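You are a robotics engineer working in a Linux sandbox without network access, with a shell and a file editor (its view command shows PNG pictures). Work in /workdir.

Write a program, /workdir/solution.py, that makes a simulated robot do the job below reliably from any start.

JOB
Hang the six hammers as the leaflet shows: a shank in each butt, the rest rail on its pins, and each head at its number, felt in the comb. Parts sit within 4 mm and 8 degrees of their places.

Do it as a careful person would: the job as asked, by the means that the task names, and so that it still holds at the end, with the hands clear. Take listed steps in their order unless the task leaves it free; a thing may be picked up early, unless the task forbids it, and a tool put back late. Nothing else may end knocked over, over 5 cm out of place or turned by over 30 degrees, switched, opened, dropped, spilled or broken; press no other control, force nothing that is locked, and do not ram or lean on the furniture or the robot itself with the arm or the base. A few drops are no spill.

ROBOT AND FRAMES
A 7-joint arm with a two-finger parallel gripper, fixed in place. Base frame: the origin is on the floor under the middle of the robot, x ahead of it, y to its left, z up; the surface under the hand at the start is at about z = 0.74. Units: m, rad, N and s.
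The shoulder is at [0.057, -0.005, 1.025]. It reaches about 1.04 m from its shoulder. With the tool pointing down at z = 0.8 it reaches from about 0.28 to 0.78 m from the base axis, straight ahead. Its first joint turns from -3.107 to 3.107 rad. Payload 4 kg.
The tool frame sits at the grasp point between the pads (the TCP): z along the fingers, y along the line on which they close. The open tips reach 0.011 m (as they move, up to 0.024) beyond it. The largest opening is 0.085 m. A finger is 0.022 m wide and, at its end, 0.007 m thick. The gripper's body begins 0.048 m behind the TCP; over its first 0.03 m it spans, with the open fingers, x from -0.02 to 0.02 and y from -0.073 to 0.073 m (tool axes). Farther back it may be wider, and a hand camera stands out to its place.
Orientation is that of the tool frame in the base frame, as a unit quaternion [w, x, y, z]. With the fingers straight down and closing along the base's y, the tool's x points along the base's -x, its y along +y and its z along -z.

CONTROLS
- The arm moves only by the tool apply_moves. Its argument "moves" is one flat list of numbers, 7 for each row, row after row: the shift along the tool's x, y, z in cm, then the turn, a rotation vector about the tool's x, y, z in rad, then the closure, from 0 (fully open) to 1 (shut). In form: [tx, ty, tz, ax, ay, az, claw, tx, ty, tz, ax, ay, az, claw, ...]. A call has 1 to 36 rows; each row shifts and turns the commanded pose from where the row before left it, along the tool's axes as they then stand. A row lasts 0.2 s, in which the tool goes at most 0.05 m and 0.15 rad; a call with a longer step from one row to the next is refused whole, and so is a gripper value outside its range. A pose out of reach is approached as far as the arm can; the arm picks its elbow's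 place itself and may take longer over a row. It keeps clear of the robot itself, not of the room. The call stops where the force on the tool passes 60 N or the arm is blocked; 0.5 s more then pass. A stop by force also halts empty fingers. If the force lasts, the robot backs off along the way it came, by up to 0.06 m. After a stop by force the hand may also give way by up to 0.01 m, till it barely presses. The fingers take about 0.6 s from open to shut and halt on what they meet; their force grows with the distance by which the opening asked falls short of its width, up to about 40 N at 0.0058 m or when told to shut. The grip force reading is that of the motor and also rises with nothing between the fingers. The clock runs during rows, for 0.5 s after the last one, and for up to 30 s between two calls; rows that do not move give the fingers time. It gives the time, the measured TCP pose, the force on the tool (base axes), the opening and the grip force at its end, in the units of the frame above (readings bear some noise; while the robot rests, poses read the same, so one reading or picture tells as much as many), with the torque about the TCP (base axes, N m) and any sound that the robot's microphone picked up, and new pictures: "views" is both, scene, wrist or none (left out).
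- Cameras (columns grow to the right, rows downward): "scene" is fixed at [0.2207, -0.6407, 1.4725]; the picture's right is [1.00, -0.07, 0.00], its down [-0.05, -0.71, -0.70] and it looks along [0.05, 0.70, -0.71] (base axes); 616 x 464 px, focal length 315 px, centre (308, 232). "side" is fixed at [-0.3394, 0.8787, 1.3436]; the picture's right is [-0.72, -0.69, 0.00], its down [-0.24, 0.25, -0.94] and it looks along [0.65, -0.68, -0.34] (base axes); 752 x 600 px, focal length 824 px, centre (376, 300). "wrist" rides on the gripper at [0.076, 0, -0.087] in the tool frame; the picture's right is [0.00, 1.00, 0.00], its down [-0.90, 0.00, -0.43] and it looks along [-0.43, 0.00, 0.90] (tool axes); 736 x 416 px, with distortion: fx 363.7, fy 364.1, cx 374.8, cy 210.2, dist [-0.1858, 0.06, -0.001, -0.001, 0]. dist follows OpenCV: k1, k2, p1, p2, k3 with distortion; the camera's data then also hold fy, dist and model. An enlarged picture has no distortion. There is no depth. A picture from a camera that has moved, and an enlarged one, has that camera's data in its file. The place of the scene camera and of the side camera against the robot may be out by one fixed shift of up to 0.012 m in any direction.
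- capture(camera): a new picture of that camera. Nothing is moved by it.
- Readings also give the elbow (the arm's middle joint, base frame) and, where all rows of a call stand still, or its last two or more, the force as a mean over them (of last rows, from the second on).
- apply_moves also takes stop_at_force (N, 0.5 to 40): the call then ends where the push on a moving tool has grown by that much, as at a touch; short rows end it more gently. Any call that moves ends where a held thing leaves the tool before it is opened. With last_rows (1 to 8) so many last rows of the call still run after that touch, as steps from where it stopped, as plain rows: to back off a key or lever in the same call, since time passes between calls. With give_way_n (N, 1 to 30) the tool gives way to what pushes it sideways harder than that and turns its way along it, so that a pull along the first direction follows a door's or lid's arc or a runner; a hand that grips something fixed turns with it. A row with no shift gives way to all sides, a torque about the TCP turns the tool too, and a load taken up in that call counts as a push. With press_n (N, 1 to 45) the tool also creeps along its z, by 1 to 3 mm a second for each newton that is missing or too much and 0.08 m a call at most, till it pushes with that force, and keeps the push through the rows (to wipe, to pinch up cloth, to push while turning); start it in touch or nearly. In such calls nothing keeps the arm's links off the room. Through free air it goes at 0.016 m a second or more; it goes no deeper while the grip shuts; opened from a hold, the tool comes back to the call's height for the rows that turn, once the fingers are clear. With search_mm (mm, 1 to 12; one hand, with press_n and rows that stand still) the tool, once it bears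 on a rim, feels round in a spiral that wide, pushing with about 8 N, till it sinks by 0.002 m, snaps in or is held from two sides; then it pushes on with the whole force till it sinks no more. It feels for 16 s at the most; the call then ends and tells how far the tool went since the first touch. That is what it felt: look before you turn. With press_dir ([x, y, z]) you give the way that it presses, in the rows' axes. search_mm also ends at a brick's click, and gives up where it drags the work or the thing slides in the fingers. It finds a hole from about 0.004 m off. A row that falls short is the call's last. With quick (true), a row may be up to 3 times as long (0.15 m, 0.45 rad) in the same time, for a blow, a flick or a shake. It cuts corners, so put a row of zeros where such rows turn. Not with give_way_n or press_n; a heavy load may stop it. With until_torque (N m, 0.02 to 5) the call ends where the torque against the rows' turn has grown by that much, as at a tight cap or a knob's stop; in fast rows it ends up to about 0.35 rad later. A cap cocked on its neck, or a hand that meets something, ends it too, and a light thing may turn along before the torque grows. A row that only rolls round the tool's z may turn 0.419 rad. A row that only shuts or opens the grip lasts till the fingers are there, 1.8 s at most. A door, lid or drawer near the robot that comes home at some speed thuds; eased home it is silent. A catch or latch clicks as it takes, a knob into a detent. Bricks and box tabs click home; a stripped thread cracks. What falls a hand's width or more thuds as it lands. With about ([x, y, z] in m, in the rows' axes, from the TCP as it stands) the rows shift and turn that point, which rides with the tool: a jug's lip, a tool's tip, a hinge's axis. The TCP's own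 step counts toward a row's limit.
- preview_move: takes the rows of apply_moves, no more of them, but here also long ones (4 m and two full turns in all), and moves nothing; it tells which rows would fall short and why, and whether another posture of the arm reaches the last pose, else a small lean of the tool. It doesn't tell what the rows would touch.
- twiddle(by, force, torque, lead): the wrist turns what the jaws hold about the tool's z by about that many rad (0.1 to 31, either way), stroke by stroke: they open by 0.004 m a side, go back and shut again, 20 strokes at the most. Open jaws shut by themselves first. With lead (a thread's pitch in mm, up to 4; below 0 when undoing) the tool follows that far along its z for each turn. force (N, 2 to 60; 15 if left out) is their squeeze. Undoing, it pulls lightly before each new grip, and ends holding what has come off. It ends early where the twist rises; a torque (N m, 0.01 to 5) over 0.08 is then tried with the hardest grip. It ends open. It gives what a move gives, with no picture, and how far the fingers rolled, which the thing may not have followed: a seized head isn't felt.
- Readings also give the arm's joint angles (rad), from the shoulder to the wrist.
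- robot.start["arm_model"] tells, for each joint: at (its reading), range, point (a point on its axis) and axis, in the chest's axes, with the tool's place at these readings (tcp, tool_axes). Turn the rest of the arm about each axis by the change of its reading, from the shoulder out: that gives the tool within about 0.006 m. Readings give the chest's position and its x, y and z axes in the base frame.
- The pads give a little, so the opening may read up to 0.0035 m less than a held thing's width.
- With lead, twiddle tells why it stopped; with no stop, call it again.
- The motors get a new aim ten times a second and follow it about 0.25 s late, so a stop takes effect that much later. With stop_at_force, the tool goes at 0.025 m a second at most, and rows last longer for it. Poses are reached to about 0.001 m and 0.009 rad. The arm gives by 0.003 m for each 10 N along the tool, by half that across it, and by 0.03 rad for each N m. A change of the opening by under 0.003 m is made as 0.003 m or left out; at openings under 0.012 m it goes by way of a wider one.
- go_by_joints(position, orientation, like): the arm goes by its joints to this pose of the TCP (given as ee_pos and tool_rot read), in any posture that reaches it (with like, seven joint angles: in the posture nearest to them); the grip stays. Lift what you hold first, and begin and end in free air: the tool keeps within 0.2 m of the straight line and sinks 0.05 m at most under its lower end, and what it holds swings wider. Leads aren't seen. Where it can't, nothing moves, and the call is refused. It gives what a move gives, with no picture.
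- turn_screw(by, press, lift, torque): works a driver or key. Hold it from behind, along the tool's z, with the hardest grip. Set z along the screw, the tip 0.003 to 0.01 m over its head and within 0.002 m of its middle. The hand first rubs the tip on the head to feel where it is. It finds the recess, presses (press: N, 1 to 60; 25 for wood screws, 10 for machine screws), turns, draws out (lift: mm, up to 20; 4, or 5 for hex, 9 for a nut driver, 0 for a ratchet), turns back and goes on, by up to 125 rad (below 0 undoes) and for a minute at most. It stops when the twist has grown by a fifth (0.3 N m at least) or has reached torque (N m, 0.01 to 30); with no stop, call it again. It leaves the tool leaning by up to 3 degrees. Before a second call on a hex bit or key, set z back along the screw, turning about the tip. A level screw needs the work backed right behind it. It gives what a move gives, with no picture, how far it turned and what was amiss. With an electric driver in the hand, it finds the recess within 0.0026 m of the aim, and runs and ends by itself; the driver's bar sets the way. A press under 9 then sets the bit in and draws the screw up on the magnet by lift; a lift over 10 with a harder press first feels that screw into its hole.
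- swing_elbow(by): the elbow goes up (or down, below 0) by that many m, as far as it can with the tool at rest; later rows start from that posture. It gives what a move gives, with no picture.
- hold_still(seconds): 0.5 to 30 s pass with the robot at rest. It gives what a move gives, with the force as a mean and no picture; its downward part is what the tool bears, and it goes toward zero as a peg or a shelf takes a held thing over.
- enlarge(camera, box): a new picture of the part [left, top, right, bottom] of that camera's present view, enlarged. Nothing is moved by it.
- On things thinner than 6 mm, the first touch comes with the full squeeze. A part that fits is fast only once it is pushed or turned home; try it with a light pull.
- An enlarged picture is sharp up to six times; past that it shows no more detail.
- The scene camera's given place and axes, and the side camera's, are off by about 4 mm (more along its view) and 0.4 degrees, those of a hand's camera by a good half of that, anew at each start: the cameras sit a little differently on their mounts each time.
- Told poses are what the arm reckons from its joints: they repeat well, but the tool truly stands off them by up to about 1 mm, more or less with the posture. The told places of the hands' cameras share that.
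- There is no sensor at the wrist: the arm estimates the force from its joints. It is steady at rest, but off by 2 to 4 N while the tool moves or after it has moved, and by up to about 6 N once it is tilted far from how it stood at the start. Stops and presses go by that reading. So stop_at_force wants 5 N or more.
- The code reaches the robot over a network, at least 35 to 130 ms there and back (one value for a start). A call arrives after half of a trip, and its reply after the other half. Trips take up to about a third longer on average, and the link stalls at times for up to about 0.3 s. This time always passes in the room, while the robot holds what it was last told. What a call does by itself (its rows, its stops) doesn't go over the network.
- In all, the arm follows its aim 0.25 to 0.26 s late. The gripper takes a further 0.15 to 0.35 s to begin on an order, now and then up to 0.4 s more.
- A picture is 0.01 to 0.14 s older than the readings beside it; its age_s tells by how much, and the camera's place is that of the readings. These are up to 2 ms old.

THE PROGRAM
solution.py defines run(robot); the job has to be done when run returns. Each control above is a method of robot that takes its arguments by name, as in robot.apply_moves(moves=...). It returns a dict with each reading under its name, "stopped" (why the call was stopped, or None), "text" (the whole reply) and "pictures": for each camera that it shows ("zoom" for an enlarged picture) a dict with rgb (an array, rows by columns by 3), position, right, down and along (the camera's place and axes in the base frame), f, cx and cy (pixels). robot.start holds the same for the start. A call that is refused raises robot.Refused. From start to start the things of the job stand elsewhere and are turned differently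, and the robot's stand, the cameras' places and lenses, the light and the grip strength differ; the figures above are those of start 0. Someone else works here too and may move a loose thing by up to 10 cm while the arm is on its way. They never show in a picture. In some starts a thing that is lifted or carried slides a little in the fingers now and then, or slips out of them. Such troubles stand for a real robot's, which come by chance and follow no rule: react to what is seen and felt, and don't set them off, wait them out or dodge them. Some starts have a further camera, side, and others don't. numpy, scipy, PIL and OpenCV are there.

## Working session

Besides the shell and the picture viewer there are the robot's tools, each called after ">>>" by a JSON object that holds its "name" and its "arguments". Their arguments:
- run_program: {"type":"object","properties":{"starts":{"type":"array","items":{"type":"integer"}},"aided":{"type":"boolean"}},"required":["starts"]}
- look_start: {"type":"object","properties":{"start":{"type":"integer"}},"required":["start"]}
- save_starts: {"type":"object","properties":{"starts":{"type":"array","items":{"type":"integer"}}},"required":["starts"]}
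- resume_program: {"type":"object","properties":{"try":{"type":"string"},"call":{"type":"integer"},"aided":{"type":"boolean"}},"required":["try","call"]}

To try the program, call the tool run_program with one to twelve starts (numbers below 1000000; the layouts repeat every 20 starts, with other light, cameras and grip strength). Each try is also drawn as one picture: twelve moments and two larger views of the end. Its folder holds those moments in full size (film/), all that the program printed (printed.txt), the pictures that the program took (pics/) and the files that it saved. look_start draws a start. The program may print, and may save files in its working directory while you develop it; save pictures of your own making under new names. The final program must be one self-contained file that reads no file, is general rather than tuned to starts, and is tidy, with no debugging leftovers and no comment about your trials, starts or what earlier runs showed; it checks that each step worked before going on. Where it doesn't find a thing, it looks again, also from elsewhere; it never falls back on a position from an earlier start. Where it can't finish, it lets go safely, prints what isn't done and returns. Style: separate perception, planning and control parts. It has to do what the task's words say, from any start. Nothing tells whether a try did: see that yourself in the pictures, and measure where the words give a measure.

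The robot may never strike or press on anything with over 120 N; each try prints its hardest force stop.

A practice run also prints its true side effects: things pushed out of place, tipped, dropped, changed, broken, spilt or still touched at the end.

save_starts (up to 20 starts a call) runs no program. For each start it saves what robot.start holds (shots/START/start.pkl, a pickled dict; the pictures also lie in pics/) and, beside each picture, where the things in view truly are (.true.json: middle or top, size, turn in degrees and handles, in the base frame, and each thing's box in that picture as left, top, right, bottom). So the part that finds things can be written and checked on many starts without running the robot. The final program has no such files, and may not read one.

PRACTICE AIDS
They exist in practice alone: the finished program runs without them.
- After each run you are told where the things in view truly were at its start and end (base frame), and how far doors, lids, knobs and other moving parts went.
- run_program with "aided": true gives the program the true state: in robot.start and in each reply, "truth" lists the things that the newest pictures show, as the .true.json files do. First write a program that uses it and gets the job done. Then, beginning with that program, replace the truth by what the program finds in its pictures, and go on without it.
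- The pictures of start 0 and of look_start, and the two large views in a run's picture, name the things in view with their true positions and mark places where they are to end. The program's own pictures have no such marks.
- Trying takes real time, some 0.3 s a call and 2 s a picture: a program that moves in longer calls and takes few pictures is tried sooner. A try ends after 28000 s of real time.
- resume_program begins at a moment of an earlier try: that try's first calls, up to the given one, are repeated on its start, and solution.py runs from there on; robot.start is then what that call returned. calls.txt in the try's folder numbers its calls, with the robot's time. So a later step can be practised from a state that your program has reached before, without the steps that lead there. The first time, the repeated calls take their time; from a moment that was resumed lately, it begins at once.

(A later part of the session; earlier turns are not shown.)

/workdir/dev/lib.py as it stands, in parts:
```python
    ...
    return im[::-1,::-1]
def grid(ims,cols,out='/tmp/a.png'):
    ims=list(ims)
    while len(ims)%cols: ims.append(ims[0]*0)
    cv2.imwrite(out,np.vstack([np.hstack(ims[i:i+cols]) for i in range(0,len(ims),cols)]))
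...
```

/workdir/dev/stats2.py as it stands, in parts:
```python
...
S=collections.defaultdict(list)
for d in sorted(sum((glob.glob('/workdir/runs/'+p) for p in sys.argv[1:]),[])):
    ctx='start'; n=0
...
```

```bash
cd /workdir; cat src/c_bench.py
```

```text
# ---- What is known of the things on the table ----------------------------------------

# How far a pose may be out: three shifts and three turns.
STANDING_DOUBT = np.array([3, 3, 1.2, 0.004, 0.004, 0.015])
SPOTTED_DOUBT = np.array([7, 7, 1.5, 0.004, 0.004, 0.05])
CAMERA_DOUBT = np.array([9, 9, 9, 0.007, 0.007, 0.007])

# Shares of a model's visible edges that a picture bears out.
FAINT_FIT, FAIR_FIT, GOOD_FIT, SURE_FIT, CLEAR_FIT = 0.36, 0.42, 0.5, 0.55, 0.68

# How a part may shift in the fingers: slides (mm), swings (degrees), the doubt of a swing, and
# how much lower it may then hang (mm).
Play = collections.namedtuple("Play", "slides swings swing_doubt sag")
SHANK_PLAY = Play((0, 7, 14, 21, 28), (0,), 0.018, 20)
SLANTED_SHANK_PLAY = Play((0, 5), range(0, 41, 8), 0.06, 20)
HEAD_PLAY = Play((0, 6, 12), range(0, 89, 8), 0.06, 64)
RAIL_PLAY = Play((0, 5), range(0, 21, 4), 0.03, 45)


class Part(Thing):
    """A thing that belongs on the jig."""

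    def __init__(self, name, shape, play, local=None, carrier=None, held_shape=None):
        super().__init__(name, shape, local, carrier)
        self.play, self.free_shape, self.held_shape = play, shape, held_shape or shape
        self.seat = None  # its pose on the jig, in the jig's frame
        self.source = Thing("spot", None, self.local, carrier)  # where it was last picked up

    @property
    def spine(self):
        return self.pose @ self.free_shape.spine

    def hand_to(self, carrier, held=False):
        super().hand_to(carrier)
        self.shape = self.held_shape if held else self.free_shape


class Bench:
    """The things of the job and their poses, kept up to date from pictures."""

    def __init__(self):
        self.jig = Thing("jig", jig_shape())
        self.stand = Thing("shank stand", stand_shape())
        self.rack = Thing("head rack", rack_shape())
        self.rail = Part("the rail", rail_shape(), RAIL_PLAY)
        self.shanks = [Part("shank", shank_shape(), SHANK_PLAY, shift(x, y, STAND_FLOOR_Z),
                            self.stand, held_shank_shape()) for x, y in STAND_HOLES]
        self.heads = [Part("head", head_shape(3), HEAD_PLAY, shift(x, RACK_PEG_Y, RACK_HEAD_Z),
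                           self.rack) for x in SLOT_X]
        self.rail.seat = shift(0, PIN_Y, CHEEK_TOP_Z + RAIL_HALF)
        self.holders = [self.jig, self.stand, self.rack]
        self.everything = [*self.holders, self.rail, *self.shanks, *self.heads]
        self.missing = {*self.holders, self.rail}
        self.table = self.scene_camera = None

    def scenery(self):
        """The things whose places are known."""
        return [thing for thing in self.everything
                if thing not in self.missing and thing.carrier not in self.missing]

    def besides(self, part):
        return [thing for thing in self.scenery() if thing is not part]

    def load_of(self, thing):
        return [part for part in self.everything if part.carrier is thing]

    def gap(self, thing, where):
        """The distance of a thing at this pose from the others; negative if they overlap."""
        points = thing.at(where).points()
        gaps = [other.distance_to(points).min() for other in self.besides(thing)]
        return min(gaps, default=np.inf)

    def fit_standing(self, thing, where, view, doubt):
        """Fit a thing near a pose on the table; a stand or rack is known by its load, too."""
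        things = [thing] if thing is self.jig else [thing, *self.load_of(thing)]
        kept, thing.pose = thing.pose, where
        result = fit(things, [view], self.scenery() + self.load_of(thing), doubt)
        thing.pose = kept
        return result

    def fit_in_row(self, thing, where, view, doubt):
        """The same, minding that jig and rack also fit fairly well when they are one slot off."""
        fits = [self.fit_standing(thing, where, view, doubt)]
        where, share = fits[0]
        if thing in (self.jig, self.rack) and 0.25 < share < CLEAR_FIT:
            fits += [self.fit_standing(thing, where @ shift(x), view, doubt / 2)
                     for x in both(SLOT_PITCH)]
        return max(fits, key=lambda result: result[1] + 0.06 * (result is fits[0]))

    def track(self, thing, view, least=FAIR_FIT, wary=True):
        """Refine the pose of a thing that stands on the table; False if it is not there."""
        fitter = self.fit_in_row if wary else self.fit_standing
        where, share = fitter(thing, thing.pose, view, STANDING_DOUBT)
        if share >= least:
            thing.pose = where
        return share >= least

    def guesses(self, thing, view):
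        """Poses at which a wide view may show a thing that stands on the table, the best first."""
        if self.table is None:
            self.table = table_tone(view)
        fits, lift = [], shift(z=RAIL_HALF * (thing is self.rail))
        for place, score in likely_places(thing.shape, view, self.table, 3):
            for flip in (0, np.pi) if score > 0.45 else ():
                guess = place @ turn(Z, flip) @ lift
                fits.append(self.fit_in_row(thing, guess, view, SPOTTED_DOUBT))
        fits.sort(key=lambda result: -result[1])
        return [where for where, share in fits if share > 0.33 and self.gap(thing, where) > -4][:2]

    def register(self, view):
        """Correct the pose of the scene camera by the jig; False if that does not show."""
        jig, doubt = self.jig, CAMERA_DOUBT
        if self.scene_camera is not None:
            view.camera, doubt = self.scene_camera, doubt / 3
        seen, share = self.fit_in_row(jig, jig.pose, view, doubt)
        view.camera = jig.pose @ inverse(seen) @ view.camera
        self.scene_camera = view.camera if share >= GOOD_FIT else None
        return share >= GOOD_FIT

    def measure(self, part, views, doubt, about=ORIGIN):
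        """Refine the pose of a part that has a little play; False if it is not there."""
        where, share = fit([part], views, self.scenery(), doubt, part.pose @ shift(*about), 0.15)
        if share >= 0.25:
            part.pose = where
        return share >= (FAINT_FIT if part in self.shanks else SURE_FIT)

    def fit_hold(self, part, views):
        """Fit a held part, also as its weight may have shifted it in the fingers."""
        pads, scenery, play = part.carrier.pose @ shift(z=9), self.besides(part), part.play
        across, middle = pads[:3, 1], pads[:3, 3]
        down = unit(across * across[2] - Z)
        swing_axis = across * np.sign(np.cross(Z, part.spine[:3, 3] - middle) @ across)
        doubt = (0.3, 0.25, 0.4, 0.005, 0.3 * play.swing_doubt, 0.005)
        where, share = fit([part], views, scenery, doubt, pads, 0.15)
        fits = [(where, share + 0.03)]
        for slide, swing in itertools.product(play.slides, play.swings):
            moved = shift(*slide * down) @ turn(swing_axis, swing * DEGREE, middle)
            shifted, far = part.at(moved @ part.pose), bool(slide or swing)
            if not far or (fits[0][1] < 0.8 and shifted.distance_to([middle])[0] < 8):
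                doubt = (0.8, 0.25, 2.5, 0.005, play.swing_doubt, 0.005)
                where, share = fit([shifted], views, scenery, doubt, moved @ pads, 0.15)
                fits.append((where, share - 0.08 * far))
        return max(fits, key=lambda result: result[1])[0]

    def measure_hold(self, part, views):
        """Find how a part sits in the fingers; a large shift is followed up step by step."""
        for _ in range(4):
            before = part.points()
            part.pose = self.fit_hold(part, views)
            if length(part.points() - before).max() < 3:
                break

    def rests(self, part, where):
        """Whether a part at this pose would touch the table or a known thing."""
        return min(part.at(where).points()[:, 2].min() - TABLE_Z, self.gap(part, where)) < 5

    def fit_loose(self, part, guess, views, colours):
        """Fit a loose part near a guess, whatever side is up: its pose, and a score of it."""
        spine, scenery = part.shape.spine, self.besides(part)
        swing = 8 / np.ptp(part.shape.edges[:, :3], axis=0).max()
        fits = []
        for roll in np.arange(1 if part in self.shanks else 8) * np.pi / 4:
            frame = guess @ spine @ turn(X, roll)
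            fits.append(fit([part.at(frame @ inverse(spine))], views, scenery,
                            (4, 2.5, 2.5, 0.22, swing, swing), frame))
        where, share = max(fits, key=lambda result: result[1] + 0.3 * colours.score_at(result[0]))
        return where, share * (colours.score_at(where) > 0.2 and self.rests(part, where))

    def loose_guesses(self, part, views, near, known):
        """Poses at which wide views may show a loose part, the best first: known ones, and
        others near a point."""
        colours = ColourEvidence(part.shape, views, self.table, self.besides(part))
        guesses = known + colours.likely_poses(near, 60 if part in self.shanks else 6)
        fits = [self.fit_loose(part, guess, views, colours) for guess in guesses]
        fits = [(where, share) for where, share in fits if share > FAINT_FIT]
        fits.sort(key=lambda result: length(result[0][:2, 3] - near[:2]) / 1500 - result[1])
        return [where for where, _ in fits[:3]]

    def pin_down(self, part, views):
        """Measure a loose part in close views, right side up; False if it is not there."""
        colours = ColourEvidence(part.shape, views, self.table, self.besides(part))
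        where, share = self.fit_loose(part, part.pose, views, colours)
        if part in self.heads:
            where = number_side_up(views, where, self.besides(part))
        elif where[2, 2] < 0:
            where = where @ turn(Y, np.pi, part.shape.spine[:3, 3])
        if part is self.rail and abs(where[2, 0]) < 0.025:
            roll = np.rint(heading_of(where[2, [2, 1]]) / (np.pi / 2)) * np.pi / 2
            where = pose(where[:3, 3], Z * heading_of(where[:3, 0])) @ turn(X, roll)
        height = part.at(where).points()[:, 2].min() - TABLE_Z
        part.pose = shift(z=-height * (height < 4)) @ where
        return share >= GOOD_FIT

    def room_in(self, view, part):
        """A test: does the view show bare table round these points of the part, and nothing
        unknown under these points of the hand?"""
        table = colour_maps(view, self.table)["table"]
        around = 25 * np.array([ORIGIN, X, -X, Y, -Y])

        def look_under(points):
            points = points * (1, 1, 0) + TABLE_Z * Z
            bare = view.sample(view.project(points[None]), table)[0] > 0.5
            bare |= part.hides(points, view.eye) | (part.distance_to(points) < 15)
            return bare, view.shows(points, self.besides(part))

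        def test(part_points, hand_points):
            bare, shown = look_under((part_points[::5, None] + around).reshape(-1, 3))
            if (bare & shown).mean() < 0.98:
                return False
            bare, shown = look_under(hand_points[hand_points[:, 2] < TABLE_Z + 100][::5])
            return (bare | ~shown).mean() > 0.9

        return test

    def number_shanks(self):
        """Give the shanks their butts, the nearest to the robot first."""
        self.shanks.sort(key=lambda shank: length(shank.pose[:2, 3]))
        for number, (shank, x) in enumerate(zip(self.shanks, SLOT_X), 1):
            shank.name, shank.seat = f"shank {number}", shift(x, BORE_Y, BORE_FLOOR_Z)

    def number_heads(self, view):
        """Read the numbers and sort the heads by them; False if they cannot be read."""
        numbers, likeness = read_numbers(view, [head.pose for head in self.heads])
        if likeness < 0.4:
            return False
        for head, number in zip(self.heads, numbers):
            head.name, head.seat = f"head {number}", shift(SLOT_X[number - 1], BORE_Y, HUNG_HEAD_Z)
            head.shape = head.free_shape = head_shape(number)
            head.held_shape = held_head_shape(number)
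        self.heads.sort(key=lambda head: head.name)
        return True

    def face_rail(self, view):
        """Settle which side of the lying rail bears the green cloth; False if neither shows it."""
        green, scores = colour_maps(view, self.table)["green"], []
        xs, ys = np.meshgrid(np.linspace(-95, 95, 40), np.linspace(7, 15, 9))
        strip = np.dstack([xs, ys, np.full(xs.shape, 5.0)])
        options = [self.rail.pose @ turn(Z, flip) for flip in (0, np.pi)]
        for where in options:
            scores.append(view.sample(view.project(mapped(where, strip)), green).max(0).mean())
        self.rail.pose = options[int(np.argmax(scores))]
        return max(scores) > 0.3 + min(scores) and self.track(self.rail, view)

    def seat(self, part, lift=0.0):
        return self.jig.pose @ shift(z=lift) @ part.seat

    def is_home(self, part):
        """Whether a part was last seen at its place on the jig."""
        seat = self.seat(part) @ part.free_shape.spine
        offset = part.spine[:3, 3] - seat[:3, 3]
        tilt = max(angle_between(part.spine[:3, 0], seat[:3, 0]),
                   angle_between(part.pose[:3, 2], Z))
        return (part not in self.missing and length(offset) < 4 and abs(offset[2]) < 3
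                and tilt < 6 * DEGREE)
```

```bash
cd /workdir; cat > dev/pm.py <<'E'
import sys,cv2,numpy as np,glob
# pm.py run cols width n n n
run=sorted(glob.glob('/workdir/runs/'+sys.argv[1]))[-1]; cols=int(sys.argv[2]); w=int(sys.argv[3]); ims=[]
for n in sys.argv[4:]:
    f=glob.glob('%s/pics/%03d_*.png'%(run,int(n)))[0]; im=cv2.imread(f)
    if im.shape[1]==736: im=im[::-1,::-1]
    im=cv2.resize(im,(w,int(w*416/736)),interpolation=cv2.INTER_AREA); cv2.putText(im,n,(3,16),0,.6,(0,255,255),2); ims.append(im)
while len(ims)%cols: ims.append(ims[0]*0)
cv2.imwrite('/tmp/a.png',np.vstack([np.hstack(ims[i:i+cols]) for i in range(0,len(ims),cols)]))
E
python dev/pm.py 027_start306 4 400 160 169 170 171 173 176 179 185 190 202 203 204 205 215 219 226
```

```text
(no output)
```

View /tmp/a.png

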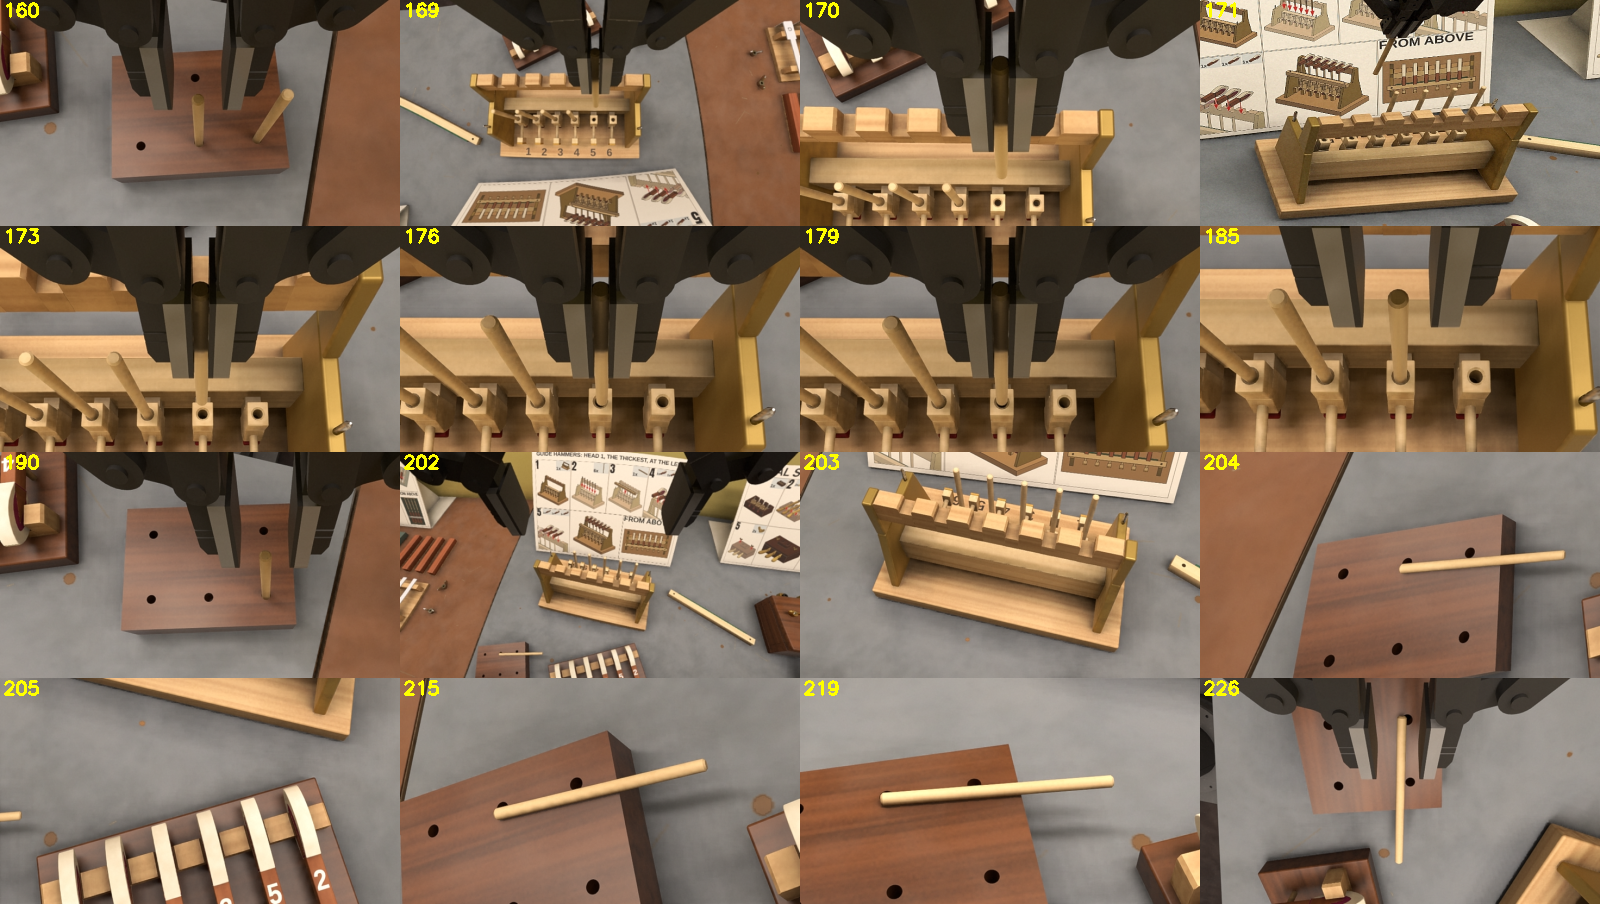

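```bash
cd /workdir; python dev/pm.py 027_start306 3 520 234 235 237 238 240 241 318 319 321 322 324 325
```

```text
(no output)
```

View /tmp/a.png

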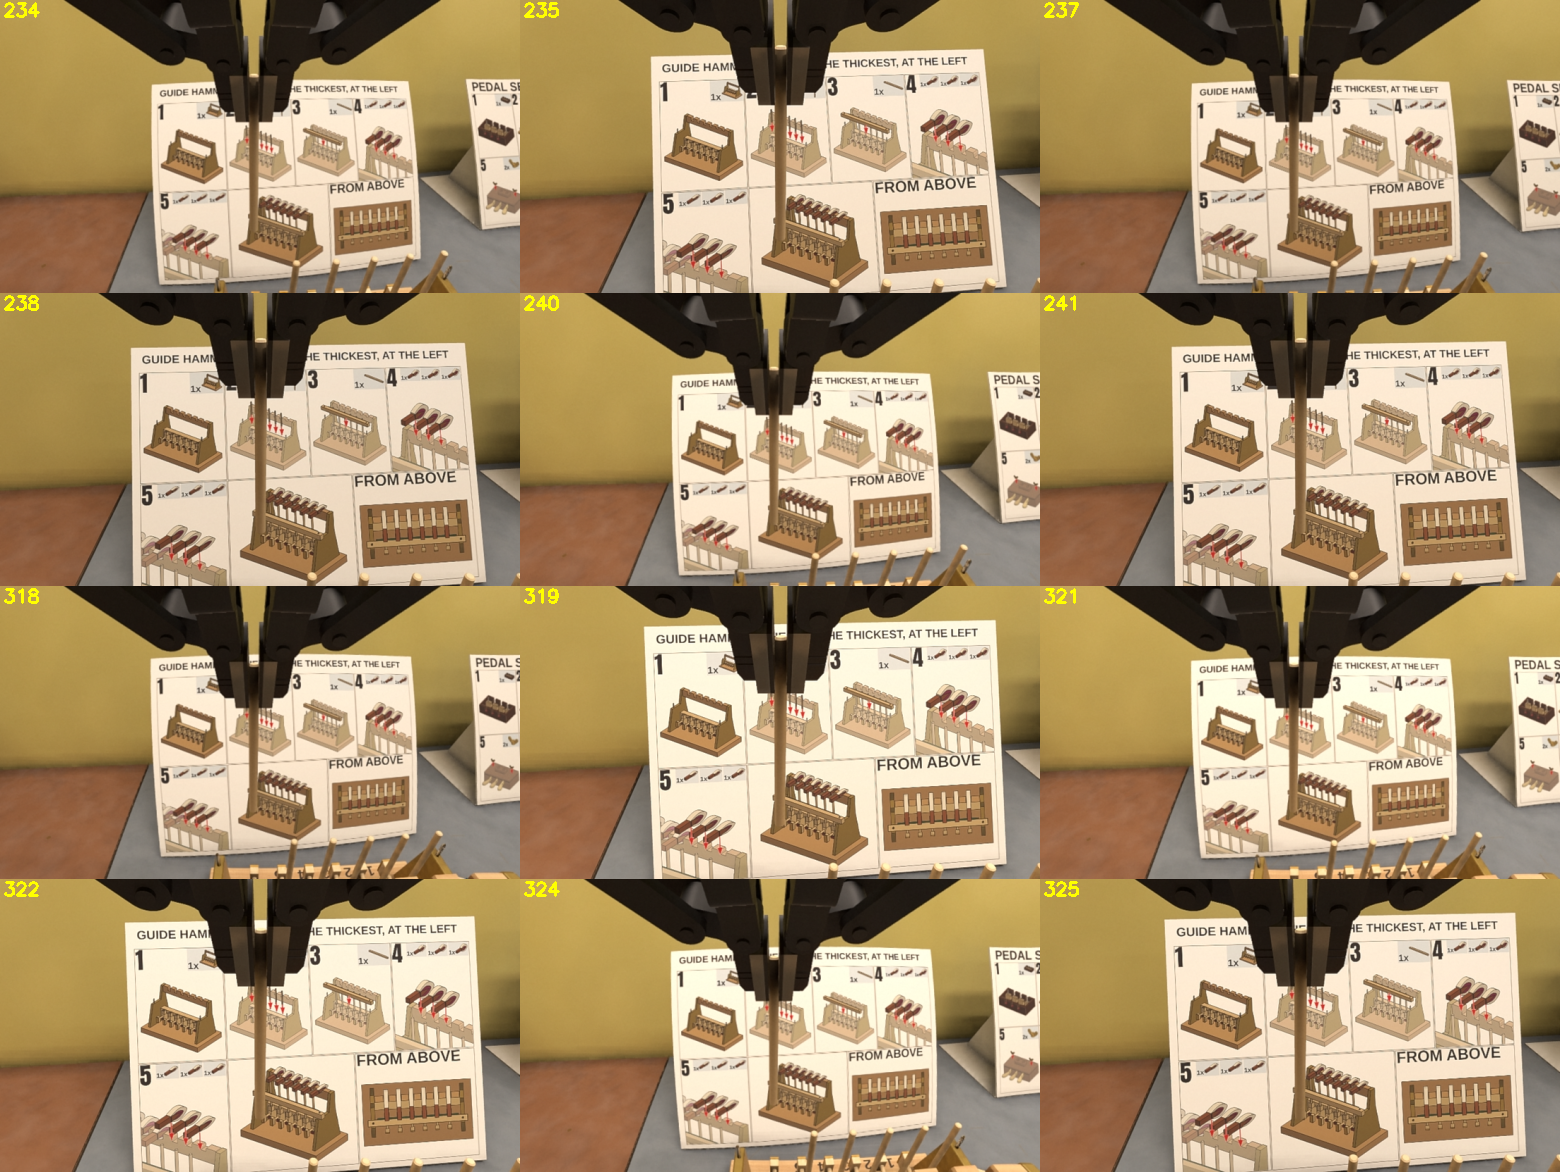

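```bash
cd /workdir; cat src/b_vision.py; cat dev/x_resume.py; ls dev
```

```text
# ======================================================================================
# Perception
# ======================================================================================

class View:
    """A picture with its camera's pose and lens, and the things that may block the sight."""

    def __init__(self, picture, camera, blockers=(), slack=0.0):
        self.image = cv2.GaussianBlur(picture["rgb"].astype(np.float32), (0, 0), 0.8)
        self.size = np.array(self.image.shape[1::-1])
        self.camera, self.slack = camera, slack  # slack: how far the camera's pose may be out
        self.focal = np.array([picture["f"], picture.get("fy", picture["f"])])
        self.centre = np.array([picture["cx"], picture["cy"]]) - 0.5
        self.distortion = picture.get("dist")
        self.blockers = list(blockers)

    @property
    def eye(self):
        return self.camera[:3, 3]

    def project(self, points):
        local = mapped(inverse(self.camera), points)
        flat = local[..., :2] / np.maximum(local[..., 2:], 1e-3)
        if self.distortion is not None:
            k1, k2, p1, p2, k3 = self.distortion
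            r2 = np.minimum((flat ** 2).sum(-1, keepdims=True), 3.0)
            radial = 1 + r2 * (k1 + r2 * (k2 + r2 * k3)) + 2 * (flat @ (p2, p1))[..., None]
            flat = flat * radial + r2 * (p2, p1)
        return flat * self.focal + self.centre

    def shows(self, points, scenery=()):
        pixels = self.project(points)
        shown = ((pixels > 5) & (pixels < self.size - 6)).all(1)
        for thing in [*self.blockers, *scenery]:
            if shown.any() and len(thing.shape.solids):
                shown[shown] = ~thing.hides(points[shown], self.eye)
        return shown

    def sample(self, pixels, image=None):
        """The picture at a two-dimensional array of pixel positions."""
        pixels = pixels.astype(np.float32)
        source = self.image if image is None else image
        return cv2.remap(source, pixels[..., 0], pixels[..., 1], cv2.INTER_CUBIC,
                         borderMode=cv2.BORDER_REPLICATE)


def told_camera(picture):
    axes = np.column_stack([picture["right"], picture["down"], picture["along"]])
    return pose(1000 * np.array(picture["position"]), Rotation.from_matrix(axes).as_rotvec())


# ---- Fitting a model's edges to pictures ---------------------------------------------

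class Outline:
    """The visible edge points of some things in one view."""

    def __init__(self, things, view, scenery):
        edges = np.vstack([thing.shape.edges for thing in things])
        points = np.vstack([thing.points() for thing in things])
        tangents = np.vstack([thing.shape.edges[:, 3:6] @ thing.pose[:3, :3].T
                              for thing in things])
        normals = np.cross(tangents, unit(points - view.eye))
        points = points + unit(normals) * edges[:, 6:7]
        shown = length(normals) > 0.25
        shown[shown] = view.shows(points[shown], [*things, *scenery])
        self.view, self.points, self.weights = view, points[shown], edges[shown, 7]
        self.normals, self.plain = unit(normals[shown]), edges[shown, 8:]
        self.pixels = view.project(self.points)
        self.across = view.project(self.points + self.normals) - self.pixels
        self.along = unit(view.project(self.points + tangents[shown]) - self.pixels)
        self.scale = length(self.across)

    def contrast(self, offsets):
        """At these offsets across each edge: the relative change of colour per pixel, and
        how like the edge it is. It has to run straight across, and away from any plain colour
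        that the thing has behind the edge."""
        track = self.pixels[:, None] + self.across[:, None] * offsets[:, None]
        back, middle, ahead = (self.view.sample(track + k * self.along[:, None])
                               for k in (-2, 0, 2))
        colour = (back + middle + ahead) / 3
        across = length(np.gradient(colour, offsets, axis=1)) / self.scale[:, None]
        lengthwise = length(ahead - back) / 4
        own = self.view.sample((self.pixels + self.across * self.plain)[:, None])
        away = self.plain * np.gradient(length(colour - own), axis=1) <= 0
        return across / (length(colour) + 50), away * ramp(lengthwise / (across + 1e-6), 0.6, 0.25)


class EdgeEvidence:
    """Where the pictures show edges near the model's, and how a small motion shifts those."""

    def __init__(self, outlines, frame, leeway):
        points = mapped(inverse(frame), np.vstack([o.points for o in outlines]))
        normals = np.vstack([o.normals for o in outlines]) @ frame[:3, :3]
        self.weights = np.concatenate([o.weights for o in outlines])
        self.pixel = 1 / np.concatenate([o.scale for o in outlines])
        self.slack = np.concatenate([np.full(len(o.points), o.view.slack) for o in outlines])
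        self.jacobian = np.hstack([normals, np.cross(points, normals)])
        self.travel = np.percentile(length(self.jacobian * leeway), 90)
        fine, coarse = np.percentile(self.pixel, (25, 75))
        span = 1.2 * self.travel + max(1.5, 4 * coarse)
        self.offsets = np.linspace(-span, span, int(min(4 * span / fine, 300)))
        self.step = self.offsets[1] - self.offsets[0]
        contrast, likeness = np.hstack([o.contrast(self.offsets) for o in outlines
                                        if len(o.points)])
        before, after = np.roll(contrast, 1, 1), np.roll(contrast, -1, 1)
        is_peak = (contrast > before) & (contrast >= after)
        is_peak[:, [0, -1]] = False
        self.peaks = contrast * is_peak * likeness
        self.strength = self.peaks ** 2 / (self.peaks ** 2 + 0.03 ** 2)
        curve = np.minimum(before - 2 * contrast + after, -1e-9)
        self.places = self.offsets + is_peak * self.step * (before - after) / (2 * curve)

    def support(self, motions):
        """For each motion, about how many edge points it lays on edges of the picture."""
        blur = max(self.travel / 12, np.median(self.pixel)) / self.step
        presence = np.minimum(2.5 * blur * gaussian_filter1d(self.strength, blur), 1)
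        index = np.rint((motions @ self.jacobian.T - self.offsets[0]) / self.step).astype(int)
        rows = np.arange(len(presence))
        return presence[rows, index.clip(0, len(self.offsets) - 1)] @ self.weights

    def nearest(self, motion, band):
        """For each point the offset of its edge from the moved model, and its strength."""
        rows = np.arange(len(self.peaks))[:, None]
        expected = (self.jacobian @ motion)[:, None]
        half = int(2.5 * np.percentile(band, 75) / self.step) + 2
        near = np.rint((expected - self.offsets[0]) / self.step).astype(int)
        near = (near + np.arange(-half, half + 1)).clip(0, len(self.offsets) - 1)
        miss = self.places[rows, near] - expected
        merit = np.sqrt(self.peaks[rows, near]) * np.exp(-0.5 * (miss / band[:, None]) ** 2)
        choice = merit.argmax(1)[:, None]
        return miss[rows, choice][:, 0], self.strength[rows, near[rows, choice]][:, 0]

    def refine(self, motion, so_far, doubt, tolerance):
        """Robust least squares on the nearest edges, held back by the doubt.

        Returns the motion and the weight of the edge points that it fits.
        """
        noise = np.hypot(tolerance + self.slack, 0.5 * self.pixel)
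        for band in (4.0, 3.0, 2.0, 1.5, 1.5):
            miss, strength = self.nearest(motion, band * noise)
            weights = self.weights * strength / ((1 + (miss / (band * noise)) ** 2) * noise) ** 2
            normal = self.jacobian.T @ (self.jacobian * weights[:, None]) + np.diag(doubt ** -2.0)
            pull = self.jacobian.T @ (weights * miss) - (so_far + motion) / doubt ** 2
            motion = motion + np.linalg.solve(normal, pull)
        return motion, self.weights @ (strength * np.exp(-0.25 * (miss / noise) ** 2))


def fit(things, views, scenery, doubt, axes=None, tolerance=0.25):
    """Fit things that move as one to the views.

    doubt holds the standard deviations of three shifts and three turns in the frame `axes`, or
    else in that of the first thing. Returns the first thing's fitted pose and the share of the
    visible model edges that the pictures bear out.
    """
    doubt, start = np.asarray(doubt, float), things[0].pose if axes is None else axes
    others = [thing for thing in scenery if thing not in things]
    scatter = np.random.default_rng(0).uniform(-1, 1, (4000, 6))
    total, frame, share = np.zeros(6), start, 0.0

    def strain(motion):
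        return 0.5 * (((total + motion) / doubt) ** 2).sum(-1)

    for spread in (2.0, 0.8, 0.0):
        placed = [thing.at(frame @ inverse(start) @ thing.pose) for thing in things]
        outlines = [Outline(placed, view, others) for view in views]
        if sum(len(outline.points) for outline in outlines) < 12:
            return things[0].pose, 0.0
        evidence = EdgeEvidence(outlines, frame, spread * doubt)
        seeds = [np.zeros(6)]
        if spread:
            motions = scatter * spread * doubt
            seeds += list(motions[np.argsort(strain(motions) - evidence.support(motions))[:8]])
        refined = [evidence.refine(seed, total, doubt, tolerance) for seed in seeds]
        motion, fitted = max(refined, key=lambda result: result[1] - strain(result[0]))
        total, share = total + motion, fitted / evidence.weights.sum()
        frame = start @ pose(total[:3], total[3:])
    return frame @ inverse(start) @ things[0].pose, float(share)


# ---- Finding things by colour --------------------------------------------------------

def tones(image):
    """Warmth, greenness and lightness, on a logarithmic scale."""
    red, green, blue = np.moveaxis(np.log(np.maximum(image, 0) + 6), -1, 0)
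    return np.stack([red - blue, green - (red + blue) / 2, (red + green + blue) / 3], -1)


def table_tone(view):
    """The table is the coolest large surface in a wide view."""
    values = tones(view.image).reshape(-1, 3)
    values = values[values[:, 2] > np.percentile(values[:, 2], 30)]
    return np.median(values[values[:, 0] < np.percentile(values[:, 0], 20)], axis=0)


def colour_maps(view, table):
    """For each colour of the models, how well each pixel matches it, from 0 to 1."""
    warmth, green, light = np.moveaxis(tones(view.image) - table, -1, 0)
    cool = ramp(np.abs(warmth), 0.2, 0.08)
    if (cool > 0.9).mean() > 0.05:
        light = light - np.median(light[cool > 0.9])
    warm = ramp(warmth, 0.15, 0.28)
    maps = {
        "table": cool * ramp(light, 0.45, 0.3),
        "pale": warm * ramp(green, 0.01, 0.035) * ramp(light, -0.9, -0.4),
        "dark": warm * ramp(green, 0.0, -0.025),
        "white": ramp(warmth, 0.35, 0.25) * ramp(light, 0.2, 0.4),
        "green": ramp(green - 0.3 * warmth, 0.08, 0.2),
    }
    return {name: values.astype(np.float32) for name, values in maps.items()}


def likely_places(shape, view, table, count, cell=5.0):
    """Poses on the table at which the shape's coloured spots match the view, with their
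    scores (1 at the most), the best first."""
    xs, ys = np.arange(-100, 1150, cell), np.arange(-850, 850, cell)
    plan = np.stack(np.meshgrid(xs, ys, indexing="ij"), -1)
    maps, margin, layers = colour_maps(view, table), 40, []
    for colour, z, spots in shape.spots:
        points = np.dstack([plan, np.full(plan.shape[:2], TABLE_Z + z)])
        shown = view.shows(points.reshape(-1, 3)).reshape(plan.shape[:2])
        match = (2 * view.sample(view.project(points), maps[colour]).clip(0, 1) - 1) * shown
        layers.append((cv2.GaussianBlur(match, (0, 0), 0.8), spots))
    rows, columns = len(xs) - 2 * margin, len(ys) - 2 * margin
    yaws = np.arange(0, 360, 4) * DEGREE
    scores = np.zeros((len(yaws), rows, columns), np.float32)
    for score, yaw in zip(scores, yaws):
        for match, spots in layers:
            for i, j in np.rint(spots @ turn(Z, yaw)[:2, :2].T / cell).astype(int) + margin:
                score += match[i:i + rows, j:j + columns]
    best = scores.max(0) / sum(len(spots) for _, spots in layers)
    best_yaw, places = scores.argmax(0), []
    for _ in range(count):
        i, j = np.unravel_index(best.argmax(), best.shape)
        place = pose((xs[i + margin], ys[j + margin], TABLE_Z), Z * yaws[best_yaw[i, j]])
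        places.append((place, float(best[i, j])))
        best[max(i - 12, 0):i + 13, max(j - 12, 0):j + 13] = -np.inf
    return places


def unexplained(match, view, colour, scenery):
    """A colour's map, left undecided on known things and on patches larger than any part."""
    known = np.zeros(match.shape, np.uint8)
    for thing in scenery:
        for corners in (corners for tint, corners in thing.shape.blocks if tint == colour):
            pixels = view.project(mapped(thing.pose, corners))
            if np.abs(pixels).max() < 5000:
                cv2.fillConvexPoly(known, cv2.convexHull(pixels.astype(np.int32)), 1)
    match = np.where(cv2.dilate(known, np.ones((7, 7))), np.minimum(match, 0.3), match)
    merged = cv2.morphologyEx((match > 0.5).astype(np.uint8), cv2.MORPH_CLOSE, np.ones((4, 4)))
    _, labels, figures, _ = cv2.connectedComponentsWithStats(merged)
    areas = figures[:, cv2.CC_STAT_AREA] * ((view.eye[2] - TABLE_Z) / view.focal[0]) ** 2
    match = np.where(areas[labels] > 90 ** 2, np.minimum(match, 0.3), match)
    match[[0, -1]] = match[:, [0, -1]] = 0
    return cv2.GaussianBlur(match, (0, 0), 1.0)


class ColourEvidence:
    """Where several views show the colours of a part that may lie anyhow."""

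    def __init__(self, shape, views, table, scenery):
        self.shape, self.views, to_spine = shape, views, inverse(shape.spine)
        self.core = [(colour, mapped(to_spine, points)) for colour, points in shape.core]
        maps = [colour_maps(view, table) for view in views]
        self.maps = {colour: [unexplained(layers[colour], view, colour, scenery)
                              for view, layers in zip(views, maps)] for colour, _ in self.core}

    def match(self, colour, points):
        return np.mean([view.sample(view.project(points), layer)
                        for view, layer in zip(self.views, self.maps[colour])], 0)

    def score(self, middles, rotations):
        """How well the colours match at each of many poses of the part's spine, from 0 to 1."""
        total = 0
        for colour, points in self.core:
            placed = points @ np.swapaxes(rotations, 1, 2) + middles[:, None]
            total += (self.match(colour, placed) * (placed[..., 2] > TABLE_Z)).mean(1)
        return total / len(self.core)

    def score_at(self, where):
        spine = where @ self.shape.spine
        return self.score(spine[None, :3, 3], spine[None, :3, :3])[0]

    def likely_poses(self, near, count):
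        """Poses within a hand's span of a point, found by climbing from matching spots."""
        random = np.random.default_rng(0)
        colour, marks = self.core[0]
        spots = random.uniform((-240, -240, 0), (240, 240, 1), (700, 700, 3))
        spots[..., 2] = 200 * spots[..., 2] ** 2.5
        spots += (*near[:2], TABLE_Z + 2)
        match = self.match(colour, spots) * (length(spots[..., :2]) < WORK_RADIUS)
        spots = spots.reshape(-1, 3)[np.argsort(-match.ravel())[:6000]]
        spots = spots[np.sort(np.unique(np.rint(spots / 15), axis=0, return_index=True)[1])[:160]]

        def rotations(angles):
            return Rotation.from_euler("ZYX", angles.reshape(-1, 3)).as_matrix()

        angles = random.uniform(-1, 1, (len(spots), 150, 3)) ** (1, 3, 1) * (3.2, 1.6, 3.2)
        anchors = rotations(angles) @ random.choice(marks, angles.size // 3)[..., None]
        states = np.dstack([spots[:, None] - anchors.reshape(angles.shape), angles])
        swing = 2.5 / marks[:, 0].max()
        for spread in (3, 2, 2, 1.5, 1, 1, 0.7, 0.5, 0.4, 0.3):
            scores = self.score(states[..., :3].reshape(-1, 3), rotations(states[..., 3:]))
            scores = scores.reshape(len(spots), -1)
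            best = states[np.arange(len(spots)), scores.argmax(1)]
            steps = random.normal(size=(len(spots), 40, 6)) * (5, 1.5, 2, swing, swing, 0.3)
            steps[..., :3] = steps[..., :3] @ np.swapaxes(rotations(best[:, 3:]), 1, 2)
            states = best[:, None] + spread * steps * np.linspace(0, 1, 40)[:, None]
        found, centres = [], np.array([points.mean(0) for _, points in self.core])
        for state in best[np.argsort(-scores.max(1))]:
            spine = pose(state[:3], Rotation.from_euler("ZYX", state[3:]).as_rotvec())
            if all(length(mapped(spine - other, centres)).max() > 20 for other in found):
                found.append(spine)
        return [spine @ inverse(self.shape.spine) for spine in found[:count]]


# ---- Reading the heads' numbers ------------------------------------------------------

def glyph(ink):
    """The ink of one digit, cropped, brought to a common size and to unit contrast."""
    ys, xs = np.nonzero(ink > (ink.max() + np.median(ink)) / 2)
    if len(ys) == 0:
        return np.zeros(16 * 24)
    crop = ink[ys.min():ys.max() + 1, xs.min():xs.max() + 1].astype(np.float32)
    small = cv2.GaussianBlur(cv2.resize(crop, (16, 24), interpolation=cv2.INTER_AREA), (0, 0), 1)
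    return unit((small - small.mean()).ravel())


def drawn_digit(number):
    sheet = np.zeros((120, 100), np.uint8)
    cv2.putText(sheet, str(number), (15, 95), cv2.FONT_HERSHEY_SIMPLEX, 3, 255, 13)
    if number == 1:
        cv2.line(sheet, (30, 95), (66, 95), 255, 11)
    return glyph(sheet)


def read_numbers(view, head_poses):
    """The number on each head's tail, and the likeness of the least clear one to its digit."""
    xs, ys = np.meshgrid(np.linspace(-4.4, 4.4, 36), np.linspace(15, -4, 76))
    patch = np.dstack([xs, ys, np.full(xs.shape, TAIL_HALF)])
    seen = [glyph(view.sample(view.project(mapped(where, patch)))[..., 2]) for where in head_poses]
    likeness = np.array(seen) @ np.array([drawn_digit(number) for number in range(1, 7)]).T
    rows, columns = linear_sum_assignment(-likeness)
    return [int(column) + 1 for column in columns], likeness[rows, columns].min()


def number_side_up(views, where, scenery):
    """Of a head's pose and its mirror image, the one whose z side bears the white number."""
    xs, ys = np.meshgrid(np.linspace(-3, 3, 14), np.linspace(-2, 14, 36))
    patch = np.dstack([xs, ys, np.full(xs.shape, TAIL_HALF)])

    def evidence(face):
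        points, total = mapped(face, patch), 0.0
        for view in views:
            facing = unit(view.eye - face[:3, 3]) @ face[:3, 2]
            if facing > 0.2 and view.shows(points.reshape(-1, 3), scenery).mean() > 0.9:
                low, high = np.percentile(view.sample(view.project(points))[..., 2], (35, 95))
                total += facing * np.clip(high / (low + 5) - 1.5, -0.5, 0.5)
        return total

    return max(where, where @ turn(Y, np.pi), key=evidence)

def resumed(robot):
    s=dict(robot.hold_still(seconds=0.5)); s['pictures']={c:robot.capture(camera=c)['pictures'][c] for c in('wrist','scene')}
    r=Spy(robot); r.start=s; D.drops={}
    job=Job(r); b=job.bench; job.arm.mount=inverse(STATE['tool'])@STATE['camera']; b.table=STATE['table']; b.missing=set()
    job.arm.claw=1-job.arm.opening/FULL_OPENING
    C={None:None,**{t.name:t for t in b.everything[:4]}}
    for t,(nm,p,c,m) in zip(b.everything,STATE['things']):
        t.name=nm; t.carrier=C[c]; t.pose=p
        if m: b.missing.add(t)
        if nm[-1].isdigit():
            k=int(nm[-1])
            if nm[0]=='h': t.shape=t.free_shape=head_shape(k); t.held_shape=held_head_shape(k); t.seat=shift(SLOT_X[k-1],BORE_Y,HUNG_HEAD_Z)
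            else: t.seat=shift(SLOT_X[k-1],BORE_Y,BORE_FLOOR_Z)
    b.shanks.sort(key=lambda t:t.name); b.heads.sort(key=lambda t:t.name)
    return job
def brief(p): return '(%.0f %.0f %.1f yaw %.0f up %s)'%(*p[:3,3],np.degrees(heading_of(p[:3,0])),p[2,:3].round(2))
def run(robot):
    try: experiment(resumed(robot))
    except Exception: print(traceback.format_exc()[-700:])
    flush(); print('end t=%.0f pics %d calls %d'%(D.t,D.n,D.calls))
ba.py
base.py
build.sh
col.py
e1.py
e2.py
e3.py
e4.py
e5.py
e6.py
e7.py
e8.py
ff.py
final_v27.py
fj.py
fr.py
lib.py
mkres.py
mont.py
om.py
ortho.py
pm.py
rep.py
slides.py
stats.py
stats2.py
t1.py
t10.py
t11.py
t12.py
t13.py
t14.py
t15.py
t16.py
t17.py
t18.py
t2.py
t3.py
t4.py
t5.py
t6.py
t7.py
t8.py
t9.py
vm.py
wf.py
x_drop.py
x_elbow.py
x_resume.py
```

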